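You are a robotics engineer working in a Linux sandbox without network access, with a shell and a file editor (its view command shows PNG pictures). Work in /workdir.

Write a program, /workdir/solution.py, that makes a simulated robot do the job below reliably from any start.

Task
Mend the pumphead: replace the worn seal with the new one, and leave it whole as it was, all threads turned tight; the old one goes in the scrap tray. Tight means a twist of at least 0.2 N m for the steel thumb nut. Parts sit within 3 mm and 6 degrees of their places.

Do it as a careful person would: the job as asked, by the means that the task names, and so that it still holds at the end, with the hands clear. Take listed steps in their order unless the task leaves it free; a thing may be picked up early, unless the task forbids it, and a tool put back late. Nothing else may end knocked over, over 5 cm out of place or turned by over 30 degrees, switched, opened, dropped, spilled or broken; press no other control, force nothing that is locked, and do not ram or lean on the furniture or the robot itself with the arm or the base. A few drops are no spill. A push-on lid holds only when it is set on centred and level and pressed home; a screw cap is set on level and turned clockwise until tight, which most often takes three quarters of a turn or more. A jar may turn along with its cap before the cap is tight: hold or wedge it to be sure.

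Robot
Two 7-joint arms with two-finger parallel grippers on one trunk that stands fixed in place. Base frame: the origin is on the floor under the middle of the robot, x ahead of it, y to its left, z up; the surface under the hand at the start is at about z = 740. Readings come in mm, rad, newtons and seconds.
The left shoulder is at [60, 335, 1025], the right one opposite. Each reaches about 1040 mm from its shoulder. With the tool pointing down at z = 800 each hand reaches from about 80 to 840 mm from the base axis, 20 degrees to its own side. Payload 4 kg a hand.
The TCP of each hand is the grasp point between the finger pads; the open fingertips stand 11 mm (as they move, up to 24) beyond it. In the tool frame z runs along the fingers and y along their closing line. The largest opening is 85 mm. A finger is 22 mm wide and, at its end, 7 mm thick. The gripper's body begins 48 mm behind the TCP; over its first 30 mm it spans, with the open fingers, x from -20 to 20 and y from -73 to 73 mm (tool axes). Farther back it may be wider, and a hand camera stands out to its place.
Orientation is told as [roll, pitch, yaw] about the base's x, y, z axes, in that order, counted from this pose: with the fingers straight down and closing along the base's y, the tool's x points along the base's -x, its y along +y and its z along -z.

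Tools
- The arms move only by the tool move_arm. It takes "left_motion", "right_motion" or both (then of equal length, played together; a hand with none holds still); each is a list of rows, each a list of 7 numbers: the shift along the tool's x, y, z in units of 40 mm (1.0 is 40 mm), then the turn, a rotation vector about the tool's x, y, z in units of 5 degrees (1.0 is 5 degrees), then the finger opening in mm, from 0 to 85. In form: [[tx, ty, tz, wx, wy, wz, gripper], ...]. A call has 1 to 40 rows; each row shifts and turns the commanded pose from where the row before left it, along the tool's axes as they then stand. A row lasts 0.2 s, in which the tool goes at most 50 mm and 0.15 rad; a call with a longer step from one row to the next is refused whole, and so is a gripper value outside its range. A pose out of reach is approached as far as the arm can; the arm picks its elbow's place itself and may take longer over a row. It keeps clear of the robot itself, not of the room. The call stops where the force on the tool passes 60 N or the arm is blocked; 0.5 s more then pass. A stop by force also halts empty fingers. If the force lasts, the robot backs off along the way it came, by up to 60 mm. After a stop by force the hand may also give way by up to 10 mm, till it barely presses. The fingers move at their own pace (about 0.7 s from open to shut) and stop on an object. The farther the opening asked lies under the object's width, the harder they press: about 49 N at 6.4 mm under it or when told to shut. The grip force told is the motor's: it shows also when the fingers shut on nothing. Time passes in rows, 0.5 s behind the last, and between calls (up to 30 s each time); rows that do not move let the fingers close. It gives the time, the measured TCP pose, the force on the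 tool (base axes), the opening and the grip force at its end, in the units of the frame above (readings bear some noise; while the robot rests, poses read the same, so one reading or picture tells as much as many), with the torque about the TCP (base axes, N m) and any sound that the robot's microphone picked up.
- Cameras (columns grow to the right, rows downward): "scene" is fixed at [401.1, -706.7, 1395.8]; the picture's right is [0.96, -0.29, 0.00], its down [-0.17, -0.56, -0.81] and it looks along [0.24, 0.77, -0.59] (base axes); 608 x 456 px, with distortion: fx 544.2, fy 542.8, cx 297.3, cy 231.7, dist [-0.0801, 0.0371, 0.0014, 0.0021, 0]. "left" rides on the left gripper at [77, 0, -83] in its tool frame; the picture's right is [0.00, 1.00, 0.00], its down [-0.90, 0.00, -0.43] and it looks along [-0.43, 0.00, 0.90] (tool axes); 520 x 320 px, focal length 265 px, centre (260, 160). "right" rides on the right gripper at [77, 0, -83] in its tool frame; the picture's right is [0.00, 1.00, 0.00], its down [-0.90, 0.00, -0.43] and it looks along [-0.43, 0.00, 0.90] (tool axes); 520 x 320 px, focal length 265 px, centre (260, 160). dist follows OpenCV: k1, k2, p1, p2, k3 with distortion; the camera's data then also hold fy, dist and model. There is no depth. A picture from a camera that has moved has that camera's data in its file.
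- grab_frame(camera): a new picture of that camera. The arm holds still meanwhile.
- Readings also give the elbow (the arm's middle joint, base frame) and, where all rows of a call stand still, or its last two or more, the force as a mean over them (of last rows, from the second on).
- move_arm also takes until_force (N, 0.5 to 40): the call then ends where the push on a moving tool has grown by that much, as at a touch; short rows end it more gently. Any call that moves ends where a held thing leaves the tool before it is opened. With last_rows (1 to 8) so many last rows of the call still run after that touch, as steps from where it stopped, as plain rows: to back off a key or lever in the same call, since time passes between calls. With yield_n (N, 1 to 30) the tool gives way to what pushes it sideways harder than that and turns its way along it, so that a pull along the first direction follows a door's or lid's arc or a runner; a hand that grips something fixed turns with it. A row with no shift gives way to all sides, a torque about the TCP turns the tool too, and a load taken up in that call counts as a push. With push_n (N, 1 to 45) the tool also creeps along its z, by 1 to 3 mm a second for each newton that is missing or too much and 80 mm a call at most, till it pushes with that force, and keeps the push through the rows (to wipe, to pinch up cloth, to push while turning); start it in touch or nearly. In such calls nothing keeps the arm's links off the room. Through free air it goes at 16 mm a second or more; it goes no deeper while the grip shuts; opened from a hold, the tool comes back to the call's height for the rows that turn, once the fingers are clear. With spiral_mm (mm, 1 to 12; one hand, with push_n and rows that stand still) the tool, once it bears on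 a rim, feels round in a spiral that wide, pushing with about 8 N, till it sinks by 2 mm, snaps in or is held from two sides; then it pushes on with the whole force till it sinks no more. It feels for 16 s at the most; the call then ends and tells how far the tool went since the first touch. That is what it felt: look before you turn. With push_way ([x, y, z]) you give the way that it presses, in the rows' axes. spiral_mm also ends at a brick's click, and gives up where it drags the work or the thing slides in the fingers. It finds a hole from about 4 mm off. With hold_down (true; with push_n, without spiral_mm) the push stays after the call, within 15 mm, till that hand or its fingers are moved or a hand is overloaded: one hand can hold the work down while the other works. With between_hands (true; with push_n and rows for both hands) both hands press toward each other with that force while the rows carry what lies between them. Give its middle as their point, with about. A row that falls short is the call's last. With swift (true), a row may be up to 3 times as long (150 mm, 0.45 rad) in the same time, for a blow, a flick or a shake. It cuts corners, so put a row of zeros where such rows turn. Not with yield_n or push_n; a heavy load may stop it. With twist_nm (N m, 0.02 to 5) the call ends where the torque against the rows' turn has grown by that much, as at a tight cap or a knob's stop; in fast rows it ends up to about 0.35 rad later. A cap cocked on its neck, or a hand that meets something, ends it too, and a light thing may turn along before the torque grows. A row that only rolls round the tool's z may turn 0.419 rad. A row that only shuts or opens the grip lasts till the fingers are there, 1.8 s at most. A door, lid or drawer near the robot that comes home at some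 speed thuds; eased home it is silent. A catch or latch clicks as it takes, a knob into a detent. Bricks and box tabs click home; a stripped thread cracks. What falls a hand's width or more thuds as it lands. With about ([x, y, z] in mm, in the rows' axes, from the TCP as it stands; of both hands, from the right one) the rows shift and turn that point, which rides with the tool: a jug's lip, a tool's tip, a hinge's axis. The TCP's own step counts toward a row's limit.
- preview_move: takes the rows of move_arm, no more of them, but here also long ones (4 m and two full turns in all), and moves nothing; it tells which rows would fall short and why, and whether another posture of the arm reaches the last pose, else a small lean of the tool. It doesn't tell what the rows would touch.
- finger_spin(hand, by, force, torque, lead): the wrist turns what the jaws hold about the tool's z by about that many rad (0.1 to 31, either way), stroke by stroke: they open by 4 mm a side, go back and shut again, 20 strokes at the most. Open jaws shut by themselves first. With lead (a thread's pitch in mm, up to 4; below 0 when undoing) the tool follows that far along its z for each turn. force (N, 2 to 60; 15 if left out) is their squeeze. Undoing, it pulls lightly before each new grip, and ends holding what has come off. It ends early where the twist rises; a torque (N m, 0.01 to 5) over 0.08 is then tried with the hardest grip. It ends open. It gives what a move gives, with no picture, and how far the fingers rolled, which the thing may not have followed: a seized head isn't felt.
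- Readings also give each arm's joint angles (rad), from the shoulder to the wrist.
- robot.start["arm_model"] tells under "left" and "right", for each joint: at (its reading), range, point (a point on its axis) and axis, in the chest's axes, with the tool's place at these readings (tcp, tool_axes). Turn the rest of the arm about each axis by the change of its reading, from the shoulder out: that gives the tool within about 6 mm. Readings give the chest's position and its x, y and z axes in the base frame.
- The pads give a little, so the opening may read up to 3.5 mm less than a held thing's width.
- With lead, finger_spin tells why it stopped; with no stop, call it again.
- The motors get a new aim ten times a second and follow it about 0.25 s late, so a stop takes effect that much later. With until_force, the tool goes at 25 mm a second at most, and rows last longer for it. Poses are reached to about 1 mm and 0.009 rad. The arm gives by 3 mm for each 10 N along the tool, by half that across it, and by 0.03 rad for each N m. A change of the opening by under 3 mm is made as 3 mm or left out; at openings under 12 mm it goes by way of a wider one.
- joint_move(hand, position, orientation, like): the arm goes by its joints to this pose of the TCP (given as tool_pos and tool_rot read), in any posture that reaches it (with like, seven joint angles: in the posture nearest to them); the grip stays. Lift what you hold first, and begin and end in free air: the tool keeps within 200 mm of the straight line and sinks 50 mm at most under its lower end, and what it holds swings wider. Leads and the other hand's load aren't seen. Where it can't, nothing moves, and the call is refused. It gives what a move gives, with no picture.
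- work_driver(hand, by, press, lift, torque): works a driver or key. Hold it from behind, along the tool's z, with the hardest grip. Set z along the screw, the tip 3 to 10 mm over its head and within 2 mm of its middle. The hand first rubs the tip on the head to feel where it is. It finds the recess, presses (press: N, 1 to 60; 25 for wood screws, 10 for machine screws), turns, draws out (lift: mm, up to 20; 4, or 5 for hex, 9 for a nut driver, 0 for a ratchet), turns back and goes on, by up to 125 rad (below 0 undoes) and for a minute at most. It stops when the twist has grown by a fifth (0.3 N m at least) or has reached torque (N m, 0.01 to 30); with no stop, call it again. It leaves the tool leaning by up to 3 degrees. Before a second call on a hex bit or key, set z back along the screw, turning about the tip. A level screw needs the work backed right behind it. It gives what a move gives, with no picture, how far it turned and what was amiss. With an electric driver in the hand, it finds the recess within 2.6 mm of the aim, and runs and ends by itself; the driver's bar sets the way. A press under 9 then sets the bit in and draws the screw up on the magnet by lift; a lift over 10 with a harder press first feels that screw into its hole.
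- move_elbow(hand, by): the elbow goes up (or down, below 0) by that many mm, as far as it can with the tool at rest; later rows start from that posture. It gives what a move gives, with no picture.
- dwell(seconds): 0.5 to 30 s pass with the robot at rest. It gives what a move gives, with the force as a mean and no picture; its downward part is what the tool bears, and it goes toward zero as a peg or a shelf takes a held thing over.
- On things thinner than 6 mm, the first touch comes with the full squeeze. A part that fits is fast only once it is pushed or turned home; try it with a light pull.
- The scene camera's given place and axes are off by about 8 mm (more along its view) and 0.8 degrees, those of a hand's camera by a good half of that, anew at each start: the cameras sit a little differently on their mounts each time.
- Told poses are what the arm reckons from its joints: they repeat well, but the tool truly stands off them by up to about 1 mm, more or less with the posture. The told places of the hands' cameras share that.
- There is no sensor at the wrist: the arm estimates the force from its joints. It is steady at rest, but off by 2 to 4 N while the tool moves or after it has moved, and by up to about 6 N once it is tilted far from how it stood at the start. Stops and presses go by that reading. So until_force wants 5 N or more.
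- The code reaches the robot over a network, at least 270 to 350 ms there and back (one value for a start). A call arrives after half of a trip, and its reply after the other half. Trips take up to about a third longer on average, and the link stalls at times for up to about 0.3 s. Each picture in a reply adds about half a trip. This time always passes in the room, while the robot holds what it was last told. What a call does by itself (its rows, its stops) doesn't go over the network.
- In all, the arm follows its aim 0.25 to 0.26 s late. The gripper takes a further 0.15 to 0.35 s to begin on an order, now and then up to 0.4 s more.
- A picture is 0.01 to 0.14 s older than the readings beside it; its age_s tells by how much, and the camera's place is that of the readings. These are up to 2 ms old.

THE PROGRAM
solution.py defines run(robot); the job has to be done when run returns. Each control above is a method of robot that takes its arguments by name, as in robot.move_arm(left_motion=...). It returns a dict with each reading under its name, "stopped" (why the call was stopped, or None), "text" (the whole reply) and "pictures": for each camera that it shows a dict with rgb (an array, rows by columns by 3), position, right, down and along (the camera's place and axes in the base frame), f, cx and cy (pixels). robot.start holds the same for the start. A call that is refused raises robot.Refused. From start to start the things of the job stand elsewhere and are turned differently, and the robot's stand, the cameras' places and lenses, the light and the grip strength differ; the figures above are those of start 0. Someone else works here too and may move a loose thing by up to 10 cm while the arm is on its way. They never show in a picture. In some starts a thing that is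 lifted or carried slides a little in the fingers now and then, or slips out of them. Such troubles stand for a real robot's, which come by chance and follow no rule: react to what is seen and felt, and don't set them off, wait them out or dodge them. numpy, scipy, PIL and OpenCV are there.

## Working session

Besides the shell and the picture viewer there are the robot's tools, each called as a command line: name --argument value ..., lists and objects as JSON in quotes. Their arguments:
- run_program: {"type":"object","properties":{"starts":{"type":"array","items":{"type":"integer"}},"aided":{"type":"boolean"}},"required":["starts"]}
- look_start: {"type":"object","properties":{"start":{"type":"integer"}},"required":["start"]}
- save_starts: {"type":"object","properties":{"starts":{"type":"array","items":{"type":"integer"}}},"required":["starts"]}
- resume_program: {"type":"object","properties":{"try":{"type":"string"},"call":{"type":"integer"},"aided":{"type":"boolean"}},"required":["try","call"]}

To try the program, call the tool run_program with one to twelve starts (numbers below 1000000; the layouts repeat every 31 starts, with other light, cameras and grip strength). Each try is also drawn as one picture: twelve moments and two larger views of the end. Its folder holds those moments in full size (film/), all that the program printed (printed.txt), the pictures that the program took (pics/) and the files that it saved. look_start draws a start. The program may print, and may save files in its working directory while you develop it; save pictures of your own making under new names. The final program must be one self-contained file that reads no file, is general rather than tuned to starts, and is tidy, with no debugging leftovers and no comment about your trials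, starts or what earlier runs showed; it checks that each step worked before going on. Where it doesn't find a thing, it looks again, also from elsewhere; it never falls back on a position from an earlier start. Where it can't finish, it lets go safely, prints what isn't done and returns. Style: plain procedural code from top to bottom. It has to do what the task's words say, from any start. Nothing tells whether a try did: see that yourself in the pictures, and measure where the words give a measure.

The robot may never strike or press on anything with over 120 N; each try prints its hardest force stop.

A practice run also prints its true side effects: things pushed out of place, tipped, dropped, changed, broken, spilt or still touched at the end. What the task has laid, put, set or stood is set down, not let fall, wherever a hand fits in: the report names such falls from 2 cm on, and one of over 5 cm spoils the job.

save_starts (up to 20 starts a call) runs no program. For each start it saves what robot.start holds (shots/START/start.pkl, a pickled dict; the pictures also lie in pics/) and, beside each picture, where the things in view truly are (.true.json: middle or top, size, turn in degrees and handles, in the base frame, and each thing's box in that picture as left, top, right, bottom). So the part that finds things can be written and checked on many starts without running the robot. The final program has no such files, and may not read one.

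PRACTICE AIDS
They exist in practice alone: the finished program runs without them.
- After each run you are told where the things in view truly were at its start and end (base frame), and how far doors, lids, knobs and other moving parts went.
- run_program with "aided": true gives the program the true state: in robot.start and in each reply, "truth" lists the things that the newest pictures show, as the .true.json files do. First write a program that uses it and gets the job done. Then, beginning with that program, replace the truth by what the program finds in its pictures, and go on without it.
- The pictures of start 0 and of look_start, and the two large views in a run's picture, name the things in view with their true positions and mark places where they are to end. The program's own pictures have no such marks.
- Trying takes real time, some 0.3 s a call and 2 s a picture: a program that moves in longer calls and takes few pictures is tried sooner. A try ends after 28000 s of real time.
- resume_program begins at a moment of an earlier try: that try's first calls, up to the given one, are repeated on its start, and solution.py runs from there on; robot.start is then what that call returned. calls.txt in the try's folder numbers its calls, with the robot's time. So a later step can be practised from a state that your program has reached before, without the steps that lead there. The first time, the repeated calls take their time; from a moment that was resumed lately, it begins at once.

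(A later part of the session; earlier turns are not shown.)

```bash
cd /workdir; ls; ls dev runs; cat dev/v1.py; cat dev/lib0.py
```

```text
dev
mont.py
pics
runs
shots
show.py
solution.py
start0
dev:
crop.py
e1.py
e10.py
e11.py
e12.py
e13.py
e2.py
e3.py
e4.py
e5.py
e6.py
e7.py
e8.py
e9.py
lay.py
lib0.py
mk.py
t1.py
t2.py
t3.py
t4.py
v1.py

runs:
003_start0
004_start0
005_start0
006_start0
007_start0
008_start0
009_start0
010_start0
011_start0
012_start0
013_start0
014_start0
015_start0
016_start17
016_start19
import numpy as np, cv2, pickle, glob, time
from scipy.spatial.transform import Rotation as Rot
from scipy.optimize import least_squares
DOWN=np.diag([-1.,1.,-1.]); UP=np.array([0,0,1.])
def mkview(pic,fix=np.zeros(6)):
    big=cv2.resize(pic['rgb'],None,fx=2,fy=2,interpolation=cv2.INTER_CUBIC).astype(np.float32)
    log=np.log(cv2.GaussianBlur(big,(0,0),1.2)+25)
    gx=cv2.Sobel(log,cv2.CV_32F,1,0)/4; gy=cv2.Sobel(log,cv2.CV_32F,0,1)/4
    v={'rgb':pic['rgb'],'J':np.dstack([(gx*gx).sum(2),(gx*gy).sum(2),(gy*gy).sum(2)]),
       'told':(np.array(pic['position'],float),np.array([pic['right'],pic['down'],pic['along']],float).T),'f':pic['f'],'c':np.array([pic['cx'],pic['cy']])-0.5}
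    setfix(v,fix); return v
def setfix(v,fix):
    at,ax=v['told']; v['at']=at+ax@fix[:3]; v['ax']=ax@Rot.from_rotvec(fix[3:]).as_matrix()
def project(v,P):
    d=(P-v['at'])@v['ax']
    return v['f']*d[...,:2]/np.maximum(d[...,2:],1.)+v['c']
def on_plane(v,px,z):
    px=np.asarray(px,float)
    d=np.concatenate([(px-v['c'])/v['f'],np.ones(px.shape[:-1]+(1,))],-1)@v['ax'].T
    return v['at']+d*((z-v['at'][2])/d[...,2:])
def circle(r,z,face,at=(0,0),wall=0,n=None):
    n=n or max(12,int(r*3.2))
    a=(np.arange(n)+.5)*2*np.pi/n; out=np.c_[np.cos(a),np.sin(a),0*a]
    P=out*r+[*at,z]; T=np.c_[-out[:,1],out[:,0],0*a]; F=np.tile(UP*face,(n,1))
    return np.stack([P,T,F,out if wall else F],1)
def outline(l,w,z,face,corner=2.,step=3.):
    E=[]
    for o,t,half,off in (([0,1,0],[1,0,0],l/2,w/2),([0,-1,0],[1,0,0],l/2,w/2),([1,0,0],[0,1,0],w/2,l/2),([-1,0,0],[0,1,0],w/2,l/2)):
        o=np.array(o,float);t=np.array(t,float)
        for s in np.linspace(corner-half,half-corner,int(2*half/step)): E.append([o*off+t*s+UP*z,t,UP*face,o])
    return np.array(E)
def support(v,E,p,R):
    X=np.einsum('mij,nkj->kmni',R,E).astype(np.float32)
    P=X[0]+p[:,None]; to=v['at']-P; to/=np.linalg.norm(to,axis=-1,keepdims=True)
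    seen=np.maximum((X[2]*to).sum(-1),(X[3]*to).sum(-1))>0.1
    a=project(v,P); t=project(v,P+X[1])-a; t/=np.linalg.norm(t,axis=-1,keepdims=True)+1e-9
    J=cv2.remap(v['J'],(a*2+.5).astype(np.float32),None,cv2.INTER_LINEAR)
    tx,ty=t[...,0],t[...,1]
    across=np.sqrt(np.maximum(J[...,0]*ty*ty-2*J[...,1]*tx*ty+J[...,2]*tx*tx,0))
    along=np.sqrt(np.maximum(J[...,0]*tx*tx+2*J[...,1]*tx*ty+J[...,2]*ty*ty,0))
    e=np.maximum(across-along,0)
    return e/(e+0.15),seen
def score(views,E,p,R):
    s=0;n=0
    for v in views:
        e,seen=support(v,E,p,R); s=s+(e*seen).sum(1); n=n+seen.sum(1)
    return s/np.maximum(n,1)
RNG=np.random.default_rng(0)
def fit(views,E,p,R,spread,n=1500):
    spread=np.array(spread,float); d=RNG.uniform(-1,1,(n,6))*spread
    dims=(spread>0).sum(); step=spread*2/n**(1/dims)
    for k in range(7):
        s=score(views,E,p+d[:,:3],Rot.from_rotvec(np.radians(d[:,3:])).as_matrix()@R)
        best=d[np.argsort(-s)[:10]]
        d=np.vstack([best,np.repeat(best,15,0)+RNG.normal(size=(150,6))*step*0.6**(k+1)])
    b=best[0]
    return p+b[:3],Rot.from_rotvec(np.radians(b[3:])).as_matrix()@R,s.max()
def draw(v,E,p,R,im=None,sc=3,col=(0,0,255)):
    if im is None: im=cv2.resize(v['rgb'][:,:,::-1],None,fx=sc,fy=sc,interpolation=cv2.INTER_CUBIC)
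    e,seen=support(v,E,p[None],R[None])
    for q,s in zip(project(v,E[:,0]@R.T+p),seen[0]):
        if s: cv2.circle(im,tuple(np.round(((q+.5)*sc-.5)*8).astype(int)),8,col,-1,cv2.LINE_AA,3)
    return im
def load(f,fix=np.zeros(6)):
    d=pickle.load(open(f,'rb')); v=mkview(d['pic'],fix); v['d']=d; v['name']=f; return v
FIX0=np.array([-3.6,.54,-8.54,.00224,.00017,.0038])
def yawR(d): return Rot.from_euler('z',d,degrees=True).as_matrix()
def tool(v,h='right'):
    r=v['d']['r']; return np.array(r[h+'_tool_pos']),Rot.from_euler('xyz',r[h+'_tool_rot']).as_matrix()@DOWN
import numpy as np, cv2, pickle, time
from scipy.spatial.transform import Rotation as Rot
R0=np.diag([-1.,1.,-1.])
S={}
def rmat(rpy): return Rot.from_euler('xyz',rpy).as_matrix()@R0
def down(yaw=0,pitch=0,roll=0): return rmat(np.radians([roll,pitch,yaw]))
def pose(h):
    r=S['r']; return np.array(r[h+'_tool_pos'],float),rmat(r[h+'_tool_rot'])
def note(r,tag=''):
    S['r']=r
    h=S.get('h','left')
    print(f"[{S.setdefault('n',0)}] {tag} t={r['clock']} p={r[h+'_tool_pos']} rot={r[h+'_tool_rot']} F={r[h+'_contact_force']} T={r[h+'_torque']} o={r[h+'_opening']} g={r[h+'_grip_force']} stop={(r['stopped'] or '')[10:130]}")
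    ex=[l for l in r['text'].split('\n') if not l.startswith(('left_','right_','chest','clock','left joints','right joints','stopped in row'))]
    if ex: print('      ',ex)
    S['n']+=1
    return r
def rows_to(p0,Ra,p1,Rb,grip,step=40.,ang=0.14,nmin=1):
    rv=Rot.from_matrix(Ra.T@Rb).as_rotvec()
    n=int(max(nmin,np.ceil(np.linalg.norm(p1-p0)/step),np.ceil(np.linalg.norm(rv)/ang)))
    rows=[];R=Ra.copy()
    for i in range(n):
        rows.append([*(R.T@((p1-p0)/n)/40),*(np.degrees(rv/n)/5),grip])
        R=R@Rot.from_rotvec(rv/n).as_matrix()
    return [[float(x) for x in r] for r in rows]
def go(h,p,R=None,grip=None,step=40.,hold=0,**k):
    S['h']=h
    p0,Ra=pose(h)
    if R is None:R=Ra
    if grip is None: grip=S.get('g'+h,85)
    S['g'+h]=grip
    rows=rows_to(p0,Ra,np.array(p,float),R,grip,step)+[[0,0,0,0,0,0,grip]]*hold
    while rows:
        r=note(S['robot'].move_arm(**{h+'_motion':rows[:40]},**k),f'go {np.round(p,1)} {k}')
        rows=rows[40:]
        if r['stopped']:break
    return r
def snap(cam,name=None):
    r=S['robot'].grab_frame(camera=cam)
    pic=r['pictures'][cam]
    if name:
        pickle.dump({'pic':pic,'r':{k:v for k,v in r.items() if k!='pictures'}},open(name+'.pkl','wb'))
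    return pic
def init(robot):
    S['robot']=robot; S['r']=robot.start
def truth(name,r=None):
    r=r or S['robot'].start
    return [o for o in r['truth'] if o['name']==name]
def rel(h,d=(0,0,0),w=(0,0,0),n=1,grip=None,hold=0,**k):
    S['h']=h
    p0,Ra=pose(h)
    if grip is None: grip=S.get('g'+h,85)
    S['g'+h]=grip
    row=[*(Ra.T@np.array(d,float)/40/n),*(Ra.T@np.array(w,float)/5/n),grip]
    rows=[[float(x) for x in row]]*n+[[0,0,0,0,0,0,grip]]*hold
    return note(S['robot'].move_arm(**{h+'_motion':rows},**k),f'rel {np.round(d,2)} {np.round(w,2)} {k}')
def tr(r,*names):
    for o in r.get('truth',[]):
        if not names or any(n in o['name'] for n in names): print('        T',o['name'],o.get('centre'),o.get('size'),o.get('yaw'),o.get('tilt'),o.get('foot_top_z'))
def look(h,name=None,*names):
    r=S['robot'].grab_frame(camera=h)
    if name: pickle.dump({'pic':r['pictures'][h],'r':{k:v for k,v in S['r'].items() if k!='pictures'},'truth':r.get('truth')},open(name+'.pkl','wb'))
    tr(r,*names)
    return r
def roll(h,ang,dz=0,grip=None,pre=0,rate=0.41,**k):
    S['h']=h
    if grip is None: grip=S.get('g'+h,85)
    S['g'+h]=grip
    n=int(np.ceil(abs(ang)/rate))
    rows=[[0,0,0,0,0,0,grip]]*pre+[[0,0,-dz/n/40,0,0,float(np.degrees(ang/n)/5),grip]]*n
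    r=note(S['robot'].move_arm(**{h+'_motion':rows},**k),f'roll {ang:.2f} {dz} {k}')
    print('        j',r[h+'_joint angles'])
    return r
def yaw_now(h): return np.degrees(S['r'][h+'_tool_rot'][2])
def settle(h,p,R,n=4,tol=0.5):
    for i in range(n):
        q,Q=pose(h)
        if np.linalg.norm(q-p)<tol and np.linalg.norm(Rot.from_matrix(Q.T@R).as_rotvec())<0.006: break
        go(h,p,R)
def grip(h,g): return rel(h,grip=g,hold=1)
def settle(h,p,R,n=5,tol=0.5,gain=0.5):
    p=np.array(p,float)
    for i in range(n):
        q,Q=pose(h)
        rv=Rot.from_matrix(R@Q.T).as_rotvec()
        if np.linalg.norm((q-p)[:2])<tol and abs(q[2]-p[2])<0.8 and np.linalg.norm(rv)<0.01: break
        rel(h,tuple(np.round(gain*(p-q),2)),tuple(np.round(gain*np.degrees(rv),2)))
```

```bash
cd /workdir; cat dev/lay.py; python dev/lay.py; cat dev/t3.py; cat dev/e13.py
```

```text
import json,pickle,sys,numpy as np
for s in range(31):
    d=pickle.load(open(f'shots/{s}/start.pkl','rb'))
    T={}
    for c in ('scene','left','right'):
        for o in json.load(open(f'shots/{s}/pics/000_{c}.true.json'))['things']:
            T.setdefault(o['name'],o)
    f=lambda n:(T[n].get('centre',T[n].get('top')),T[n]['yaw'],T[n].get('tilt')) if n in T else None
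    print(s,'L',np.round(d['left_tool_pos']).astype(int),'R',np.round(d['right_tool_pos']).astype(int),'ch',d['chest position'],np.round(np.degrees(d['chest axes'][0][1]),1),'| pump',f('clamp bar')[0][:2],f('clamp bar')[1],'seal',f('seal'),'tray',f('scrap')[:2] if f('scrap') else None,'board',f('dark parts board')[:2] if f('dark parts board') else None)
0 L [ 440  134 1104] R [ 399 -228 1110] ch [-0.2, -0.0, 1024.8] 0.0 | pump [688.0, -50.0] -90.0 seal ([540.0, 94.0, 744.0], -150.0, 0) tray ([725.0, -233.0, 744.0], -79.0) board ([690.0, 191.0, 746.0], -97.0)
1 L [ 456  294 1070] R [ 510 -187 1039] ch [-0.0, 0.0, 1024.8] 0.0 | pump [688.0, 50.0] -90.0 seal ([587.0, 384.0, 744.0], -98.0, 0) tray ([668.0, -173.0, 744.0], -108.0) board ([719.0, 308.0, 746.0], -92.0)
2 L [ 524  147 1024] R [ 392 -242 1126] ch [-0.1, 0.1, 1024.8] 0.0 | pump [688.0, -100.0] -90.0 seal ([747.0, 271.0, 744.0], -177.0, 0) tray ([683.0, -316.0, 744.0], -73.0) board ([634.0, 114.0, 746.0], -110.0)
3 L [ 484  247 1069] R [ 453  -79 1072] ch [-0.0, 0.1, 1024.8] 0.0 | pump [638.0, 150.0] -90.0 seal ([745.0, 174.0, 744.0], 38.0, 0) tray ([672.0, -69.0, 744.0], -54.0) board ([535.0, 334.0, 746.0], -85.0)
4 L [ 414  200 1094] R [ 418 -190 1113] ch [0.1, 0.1, 1024.9] 0.0 | pump [638.0, 50.0] -90.0 seal ([682.0, 241.0, 752.0], -39.0, 0) tray ([611.0, -171.0, 744.0], -86.0) board ([664.0, 295.0, 746.0], -107.0)
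5 L [ 430  162 1057] R [ 463 -287 1101] ch [-0.1, 0.0, 1024.8] 0.0 | pump [638.0, -50.0] -90.0 seal ([646.0, 189.0, 752.0], -119.0, 0) tray ([616.0, -232.0, 744.0], -55.0) board ([591.0, 164.0, 746.0], -54.0)
6 L [ 453   78 1107] R [ 499 -382 1091] ch [0.1, 0.0, 1024.8] 0.0 | pump [638.0, -100.0] -90.0 seal ([707.0, 6.0, 744.0], 85.0, 0) tray ([671.0, -249.0, 744.0], -87.0) board ([590.0, 113.0, 746.0], -93.0)
7 L [ 418  192 1123] R [ 488 -240 1052] ch [0.1, 0.0, 1025.0] 0.0 | pump [638.0, 50.0] -90.0 seal ([485.0, 47.0, 744.0], 61.0, 0) tray ([611.0, -161.0, 744.0], -79.0) board ([623.0, 305.0, 746.0], -118.0)
8 L [ 368   75 1134] R [ 395 -235 1130] ch [0.0, -0.1, 1024.8] 0.0 | pump [638.0, -100.0] -90.0 seal ([508.0, -143.0, 744.0], 161.0, 0) tray ([604.0, -263.0, 744.0], -77.0) board ([544.0, 141.0, 746.0], -105.0)
9 L [ 495  223 1041] R [ 441 -131 1094] ch [-0.0, -0.2, 1024.8] 0.0 | pump [638.0, 50.0] -90.0 seal ([587.0, 36.0, 749.0], 87.0, 40) tray ([611.0, -88.0, 744.0], -88.0) board ([506.0, 282.0, 746.0], -128.0)
10 L [ 540   57 1092] R [ 464 -284 1063] ch [-0.1, -0.0, 1024.9] 0.0 | pump [688.0, -100.0] -90.0 seal ([644.0, -111.0, 752.0], 69.0, 0) tray ([658.0, -276.0, 744.0], -60.0) board ([711.0, 136.0, 746.0], -98.0)
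11 L [ 428  167 1115] R [ 404 -220 1112] ch [0.0, -0.2, 1024.8] 0.0 | pump [688.0, -100.0] -90.0 seal ([551.0, 249.0, 744.0], 117.0, 0) tray ([633.0, -288.0, 744.0], -74.0) board ([618.0, 90.0, 746.0], -85.0)
12 L [ 441  128 1122] R [ 414 -199 1074] ch [0.1, 0.1, 1024.8] 0.0 | pump [638.0, -50.0] -90.0 seal ([502.0, 299.0, 744.0], -93.0, 0) tray ([539.0, -227.0, 744.0], -124.0) board ([672.0, 149.0, 746.0], -99.0)
13 L [ 433  156 1118] R [ 399 -230 1095] ch [0.0, -0.0, 1024.7] 0.0 | pump [638.0, -100.0] -90.0 seal ([555.0, 207.0, 749.0], -116.0, 43) tray ([594.0, -271.0, 744.0], -105.0) board ([659.0, 133.0, 746.0], -91.0)
14 L [ 443  124 1104] R [ 407 -214 1131] ch [-0.0, -0.1, 1024.9] 0.0 | pump [638.0, -50.0] -90.0 seal ([586.0, 181.0, 752.0], -129.0, 0) tray ([577.0, -261.0, 744.0], -87.0) board ([556.0, 173.0, 746.0], -117.0)
15 L [ 436  146 1126] R [ 504 -204 1030] ch [-0.1, -0.0, 1024.8] 0.0 | pump [638.0, -50.0] -90.0 seal ([757.0, 239.0, 744.0], -139.0, 0) tray ([632.0, -237.0, 744.0], -99.0) board ([595.0, 149.0, 746.0], -88.0)
16 L [ 475  264 1095] R [ 431 -161 1084] ch [0.1, 0.1, 1024.8] 0.0 | pump [638.0, 50.0] -90.0 seal ([595.0, 112.0, 752.0], 16.0, 0) tray ([643.0, -102.0, 744.0], -90.0) board ([604.0, 308.0, 746.0], -71.0)
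17 L [ 434  150 1081] R [ 413 -202 1077] ch [0.1, -0.2, 1024.8] 0.0 | pump [688.0, 0.0] -90.0 seal ([539.0, 195.0, 752.0], -33.0, 0) tray ([576.0, -157.0, 744.0], -85.0) board ([550.0, 206.0, 746.0], -51.0)
18 L [ 497  219 1063] R [ 510 -188 1038] ch [-0.1, 0.0, 1024.7] 0.0 | pump [638.0, 50.0] -90.0 seal ([477.0, 94.0, 744.0], 30.0, 0) tray ([595.0, -169.0, 744.0], -96.0) board ([673.0, 288.0, 746.0], -81.0)
19 L [ 432  159 1085] R [ 427 -170 1093] ch [-0.0, 0.1, 1024.7] 0.0 | pump [688.0, 0.0] -90.0 seal ([592.0, 234.0, 752.0], 155.0, 0) tray ([650.0, -192.0, 744.0], -95.0) board ([617.0, 182.0, 746.0], -50.0)
20 L [ 422  183 1121] R [ 488 -240 1027] ch [-0.1, 0.2, 1024.8] 0.0 | pump [638.0, 50.0] -90.0 seal ([540.0, 89.0, 744.0], -88.0, 0) tray ([717.0, -141.0, 744.0], -97.0) board ([617.0, 277.0, 746.0], -88.0)
21 L [ 428  166 1067] R [ 423 -180 1120] ch [-0.0, -0.0, 1024.8] 0.0 | pump [638.0, -50.0] -90.0 seal ([428.0, 302.0, 744.0], 51.0, 0) tray ([538.0, -172.0, 744.0], -67.0) board ([603.0, 136.0, 746.0], -75.0)
22 L [ 446  111 1056] R [ 458 -292 1111] ch [0.0, 0.1, 1024.7] 0.0 | pump [688.0, -100.0] -90.0 seal ([610.0, 199.0, 749.0], -178.0, 41) tray ([676.0, -259.0, 744.0], -115.0) board ([691.0, 110.0, 746.0], -88.0)
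23 L [ 444  118 1059] R [ 516 -355 1025] ch [-0.1, 0.0, 1024.9] 0.0 | pump [688.0, -100.0] -90.0 seal ([698.0, 270.0, 744.0], -48.0, 0) tray ([687.0, -305.0, 744.0], -63.0) board ([666.0, 81.0, 746.0], -93.0)
24 L [ 502  207 1024] R [ 438 -137 1131] ch [-0.0, -0.2, 1024.9] 0.0 | pump [638.0, 50.0] -90.0 seal ([464.0, 236.0, 744.0], 76.0, 0) tray ([651.0, -174.0, 744.0], -95.0) board ([664.0, 263.0, 746.0], -97.0)
25 L [ 530  118 1025] R [ 397 -233 1111] ch [0.0, 0.1, 1024.8] 0.0 | pump [688.0, -100.0] -90.0 seal ([615.0, 185.0, 752.0], -51.0, 0) tray ([529.0, -170.0, 744.0], 164.0) board ([620.0, 136.0, 746.0], -86.0)
26 L [ 376   11 1030] R [ 472 -412 1046] ch [0.0, 0.1, 1024.7] 0.0 | pump [638.0, -150.0] -90.0 seal ([421.0, -90.0, 744.0], -95.0, 0) tray ([490.0, -294.0, 744.0], 38.0) board ([560.0, 70.0, 746.0], -88.0)
27 L [ 478  258 1036] R [ 525 -141 1032] ch [0.2, -0.1, 1024.6] 0.0 | pump [638.0, 50.0] -90.0 seal ([492.0, 158.0, 744.0], 138.0, 0) tray ([717.0, -100.0, 744.0], -95.0) board ([594.0, 288.0, 746.0], -83.0)
28 L [ 506  200 1056] R [ 433 -154 1060] ch [0.1, -0.1, 1024.8] 0.0 | pump [638.0, 50.0] -90.0 seal ([437.0, 127.0, 744.0], 175.0, 0) tray ([635.0, -129.0, 744.0], -87.0) board ([557.0, 301.0, 746.0], -116.0)
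29 L [ 430  165 1065] R [ 492 -231 1053] ch [0.1, -0.1, 1024.7] 0.0 | pump [688.0, 0.0] -90.0 seal ([500.0, 293.0, 744.0], -52.0, 0) tray ([714.0, -142.0, 744.0], -79.0) board ([713.0, 203.0, 746.0], -80.0)
30 L [ 484  247 1077] R [ 436 -146 1080] ch [0.1, 0.0, 1024.6] 0.0 | pump [638.0, 50.0] -90.0 seal ([548.0, -20.0, 744.0], 102.0, 0) tray ([595.0, -138.0, 744.0], -81.0) board ([661.0, 230.0, 746.0], -95.0)
import sys; sys.path.insert(0,'dev')
from v1 import *
fs=['runs/003_start0/a1.pkl','runs/003_start0/a2.pkl','runs/003_start0/a5.pkl','runs/003_start0/a3.pkl','runs/006_start0/c0.pkl','runs/006_start0/c1.pkl','runs/007_start0/e5.pkl','runs/007_start0/e3.pkl','runs/007_start0/e4.pkl','runs/007_start0/e6.pkl','runs/003_start0/a8.pkl','runs/006_start0/n4.pkl','runs/006_start0/n5.pkl','runs/007_start0/d0.pkl','runs/007_start0/d5.pkl','runs/003_start0/a6.pkl','runs/003_start0/a7.pkl']+sorted(glob.glob('runs/004_start0/a[12].pkl'))
fix=np.array([-3.93,0.58,-6,.00186,.00189,.00079])
V=[load(f,fix) for f in fs]
C=np.array([687.3,-49.7,740.]);I=np.eye(3)
screw=circle(4.3,0,1)
obs=[]
for v in V:
    for k,q in enumerate([(sx*32.5,sy*62,8.5) for sx in(-1,1) for sy in (-1,1)]+[(0,s*25,110) for s in (-1,1)]):
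        if k>3 and '003' not in v['name'] and '004' not in v['name']: continue
        if k<4: p,R,s=fit([v],screw,C+q,I,(2,2,0,0,0,0),200); rr=0
        else:
            p,R,s,rr=max([fit([v],circle(r,0,1),C+q,I,(2,2,0,0,0,0),200)+(r,) for r in np.arange(11.4,13.5,.2)],key=lambda t:t[2])
            prof=[round(score([v],circle(r,0,1,n=40),p[None],I[None])[0],2) for r in np.arange(1.5,5,.25)]
            print(v['name'][5:],k,np.round(p-C,1),round(s,2),round(rr,1),prof)
        if s>(0.55 if k<4 else .4): obs.append((v,k,project(v,p)))
def res(x):
    out=[]
    for v,k,px in obs:
        setfix(v,x[:6]*[1,1,1,.001,.001,.001])
        q=[(sx*x[10],sy*x[11],x[12]) for sx in(-1,1) for sy in (-1,1)]+[(0,s*25,110) for s in (-1,1)]
        out+=list(project(v,C+x[6:9]+Rot.from_euler('z',x[9],degrees=True).apply(q[k]))-px)
    return np.array(out)
x0=np.r_[np.zeros(10),32,60,8.5]
r=least_squares(res,x0,loss='cauchy',f_scale=.4)
print(np.round(r.x,2)); print(np.round(np.sqrt(np.diag(np.linalg.inv(r.jac.T@r.jac)))*.3,2))
for (v,k,px),e in zip(obs,res(r.x).reshape(-1,2)):
    if k>3 or abs(e).max()>.5: print(v['name'][5:],k,np.round(e,2))
def run(robot):
    init(robot)
    h='right'
    go('left',[380,430,1050],down(60))
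    print(S['r']['left_joint angles'])
    def pv(p,R):
        p0,Ra=pose(h)
        r=robot.preview_move(**{h+'_motion':rows_to(p0,Ra,np.array(p,float),R,40,step=60,ang=.3)})
        print('PREVIEW',p,{k:v for k,v in r.items() if k!='pictures'})
    pv([600,-100,900],down(-30)); pv([760,100,900],down(-30)); pv([500,-100,800],down(-30,60)); pv([500,-100,800],down(-30,-40)); pv([450,-100,800],down(70))
    go(h,[600,-100,900],down(-90),grip=40)
    for z in (885,895,905,915):
        go(h,[688,0,z],down(-90)); print(S['r'][h+'_joint angles'])
    go(h,[688,0,940],down(-90))
    rel(h,(-100,0,0),n=4)
    rel(h,(-20,0,0),n=1)
    go(h,[688,0,885],down(-90),grip=0)
    for i in range(3):
        rel(h,(0,0,8),n=2); rel(h,(0,0,-8),n=2)
    go(h,[688,-25,885],down(-90))
    rel(h,(0,0,-18),n=9,until_force=6)
    rel(h,(0,0,0),hold=2)
    rel(h,(0,0,10),n=2)
    rel(h,(0,0,-18),n=9,until_force=6)
    rel(h,(0,0,0),n=5,push_n=12)
    rel(h,(0,0,0),hold=2)
    rel(h,(0,0,10),n=2)
    go(h,[500,-100,880],down(-90)); go(h,[500,-100,775],down(-90))
    rel(h,(0,0,-18),n=9,until_force=6)
    rel(h,(0,0,10),n=2)
    rel(h,(0,0,-18),n=18,until_force=6)
    rel(h,(0,0,60),n=2)
```

View /workdir/start0/pics/000_scene.png

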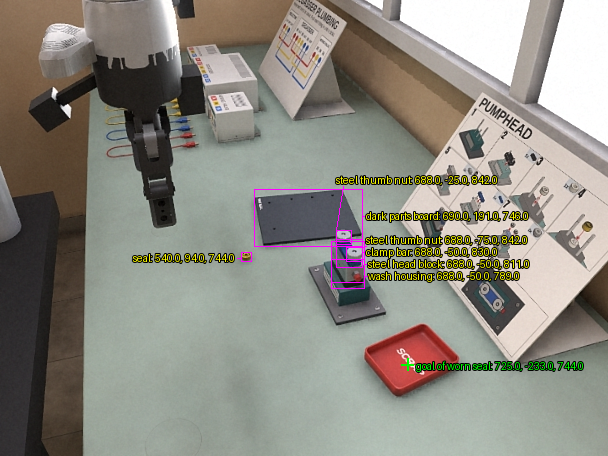

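```bash
cd /workdir; cat dev/mk.py dev/crop.py; ls runs/003_start0 runs/006_start0 runs/007_start0 runs/008_start0 runs/009_start0 runs/011_start0 runs/012_start0; cat dev/t4.py
```

```text
import sys,pickle,cv2,numpy as np
out=sys.argv[1]; cols=int(sys.argv[2]); sc=float(sys.argv[3])
ims=[]
for f in sys.argv[4:]:
    if f.endswith('.pkl'): im=pickle.load(open(f,'rb'))['pic']['rgb'][:,:,::-1].copy()
    else: im=cv2.imread(f)
    im=cv2.resize(im,None,fx=sc,fy=sc,interpolation=cv2.INTER_CUBIC)
    cv2.putText(im,f.split('/')[-1],(5,15),0,.5,(0,255,255),1)
    ims.append(im)
H=max(i.shape[0] for i in ims);W=max(i.shape[1] for i in ims)
ims=[np.pad(i,((0,H-i.shape[0]),(0,W-i.shape[1]),(0,0))) for i in ims]
while len(ims)%cols: ims.append(np.zeros_like(ims[0]))
cv2.imwrite(out,np.vstack([np.hstack(ims[i:i+cols]) for i in range(0,len(ims),cols)]))
import sys,pickle,cv2,numpy as np
out=sys.argv[1]; cols=int(sys.argv[2]); sc=float(sys.argv[3]); x0,y0,x1,y1=map(int,sys.argv[4].split(','))
ims=[]
for f in sys.argv[5:]:
    if f.endswith('.pkl'): im=pickle.load(open(f,'rb'))['pic']['rgb'][:,:,::-1].copy()
    else: im=cv2.imread(f)
    im=cv2.resize(im[y0:y1,x0:x1],None,fx=sc,fy=sc,interpolation=cv2.INTER_CUBIC)
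    cv2.putText(im,f.split('/')[-1],(5,15),0,.5,(0,255,255),1)
    ims.append(im)
H=max(i.shape[0] for i in ims);W=max(i.shape[1] for i in ims)
ims=[np.pad(i,((0,H-i.shape[0]),(0,W-i.shape[1]),(0,0))) for i in ims]
while len(ims)%cols: ims.append(np.zeros_like(ims[0]))
cv2.imwrite(out,np.vstack([np.hstack(ims[i:i+cols]) for i in range(0,len(ims),cols)]))
runs/003_start0:
a1.pkl
a2.pkl
a3.pkl
a4.pkl
a5.pkl
a6.pkl
a7.pkl
a8.pkl
b1.pkl
b2.pkl
b3.pkl
b4.pkl
b5.pkl
b6.pkl
calls.txt
film
film.png
pics
printed.txt
solution.py

runs/006_start0:
c0.pkl
c1.pkl
calls.txt
film
film.png
n0.pkl
n1.pkl
n2.pkl
n3.pkl
n4.pkl
n5.pkl
n6.pkl
pics
printed.txt
solution.py

runs/007_start0:
calls.txt
d0.pkl
d1.pkl
d2.pkl
d3.pkl
d4.pkl
d5.pkl
d6.pkl
d7.pkl
d8.pkl
e0.pkl
e1.pkl
e2.pkl
e3.pkl
e4.pkl
e5.pkl
e6.pkl
e7.pkl
film
film.png
pics
printed.txt
solution.py

runs/008_start0:
calls.txt
f0.pkl
f1.pkl
f2.pkl
f3.pkl
f4.pkl
f5.pkl
film
film.png
pics
printed.txt
solution.py

runs/009_start0:
calls.txt
f6.pkl
f7.pkl
f8.pkl
film
film.png
g0.pkl
g1.pkl
g2.pkl
g3.pkl
h0.pkl
h1.pkl
h2.pkl
pics
printed.txt
solution.py

runs/011_start0:
calls.txt
film
film.png
j0.pkl
j1.pkl
j2.pkl
j3.pkl
pics
printed.txt
solution.py

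runs/012_start0:
calls.txt
film
film.png
j2.pkl
j3.pkl
k0.pkl
pics
printed.txt
solution.py
import sys; sys.path.insert(0,'dev')
from v1 import *
I=np.eye(3)
np.set_printoptions(linewidth=200,suppress=True,precision=2)
def prof(v,p,rs,z=0,face=1,wall=0):
    s=np.array([score([v],circle(r,z,face,n=48,wall=wall),p[None],I[None])[0] for r in rs])
    return [(round(float(rs[i]),2),round(float(s[i]),2)) for i in range(1,len(s)-1) if s[i]>s[i-1] and s[i]>=s[i+1] and s[i]>.2]
for f,q in [('006_start0/n2',(560,-130,755)),('006_start0/n3',(560,-130,755)),('012_start0/k0',(561,-133,755)),('011_start0/j2',(561,-71,755)),('007_start0/d3',(561,-71,755))]:
    v=load(f'runs/{f}.pkl',FIX0); q=np.array(q,float)-[0,0,.9]
    p,R,s=fit([v],circle(3.6,0,1,n=24),q,I,(4,4,0,0,0,0),600)
    print(f,p,s,prof(v,p,np.arange(2,14,.1)), 'low',[prof(v,p,np.arange(11,14,.1),-z,-1,1) for z in (9,10,11)])
for f,q in [('009_start0/f6',(540,94,749)),('009_start0/g3',(688,-50,813)),('007_start0/e5',(688,-50,813)),('008_start0/f4',(725,-233,753))]:
    v=load(f'runs/{f}.pkl',FIX0); q=np.array(q,float)-[0,0,.9]
    p,R,s=fit([v],np.vstack([circle(3.3,0,1,n=24),circle(5.2,0,1),circle(7.4,0,1)]),q,I,(4,4,0,0,0,0),600)
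    print(f,p,s,prof(v,p,np.arange(2,11,.1)), 'low',[prof(v,p,np.arange(7,11,.1),-z,-1,1) for z in (8,8.5,9)])
def sides(v,p,R,l,w,face=1,z=0):
    out=[]
    for k,rs in ((0,np.arange(l-8,l+8,.2)),(1,np.arange(w-8,w+8,.2))):
        s=[]
        for r in rs:
            E=outline(r if k==0 else l,r if k else w,z,face,6,1); E=E[abs(E[:,3,k])>.5]
            s.append(score([v],E,p[None],R[None])[0])
        out.append([(round(float(rs[i]),2),round(float(s[i]),2)) for i in range(1,len(s)-1) if s[i]>s[i-1] and s[i]>=s[i+1] and s[i]>.2])
    return out
for f,q,l,w in [('007_start0/d4',(500,-100,749),70,22),('007_start0/d3',(500,-100,749),70,22),('007_start0/e1',(430,-100,770),70,34),('007_start0/e0',(430,-100,770),70,34)]:
    v=load(f'runs/{f}.pkl',FIX0); q=np.array(q,float)-[0,0,.9]
    p,R,s=fit([v],np.vstack([circle(3.6,0,1,(s*25,0),n=24) for s in (-1,1)]),q,yawR(-90),(4,4,3,0,0,3),3000)
    print(f,p,s,prof(v,p+R@[25,0,0],np.arange(2,6,.1)),prof(v,p+R@[-25,0,0],np.arange(2,6,.1)),sides(v,p,R,l,w))
C=np.array([687.3,-49.6,739.05])
for f in ('007_start0/e5','007_start0/e3','009_start0/g3'):
    v=load(f'runs/{f}.pkl',FIX0)
    print(f,'plate',sides(v,C,yawR(-90),148,88,z=8),'teal',sides(v,C,yawR(-90),82,50,z=42),'wash',sides(v,C,yawR(-90),70,34,z=56))
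    for y,z in ((-25,108),(25,108),(0,77)):
        p,R,s=fit([v],circle(2.2,0,1,n=24),C+[0,y,z],I,(2,2,0,0,0,0),600); print('   ',p-C,s,prof(v,p,np.arange(1,5,.1)))
```

```bash
cd /workdir; python dev/mk.py /tmp/m1.png 3 1 runs/003_start0/a[1-8].pkl runs/007_start0/e[3-6].pkl
```

```text
(no output)
```

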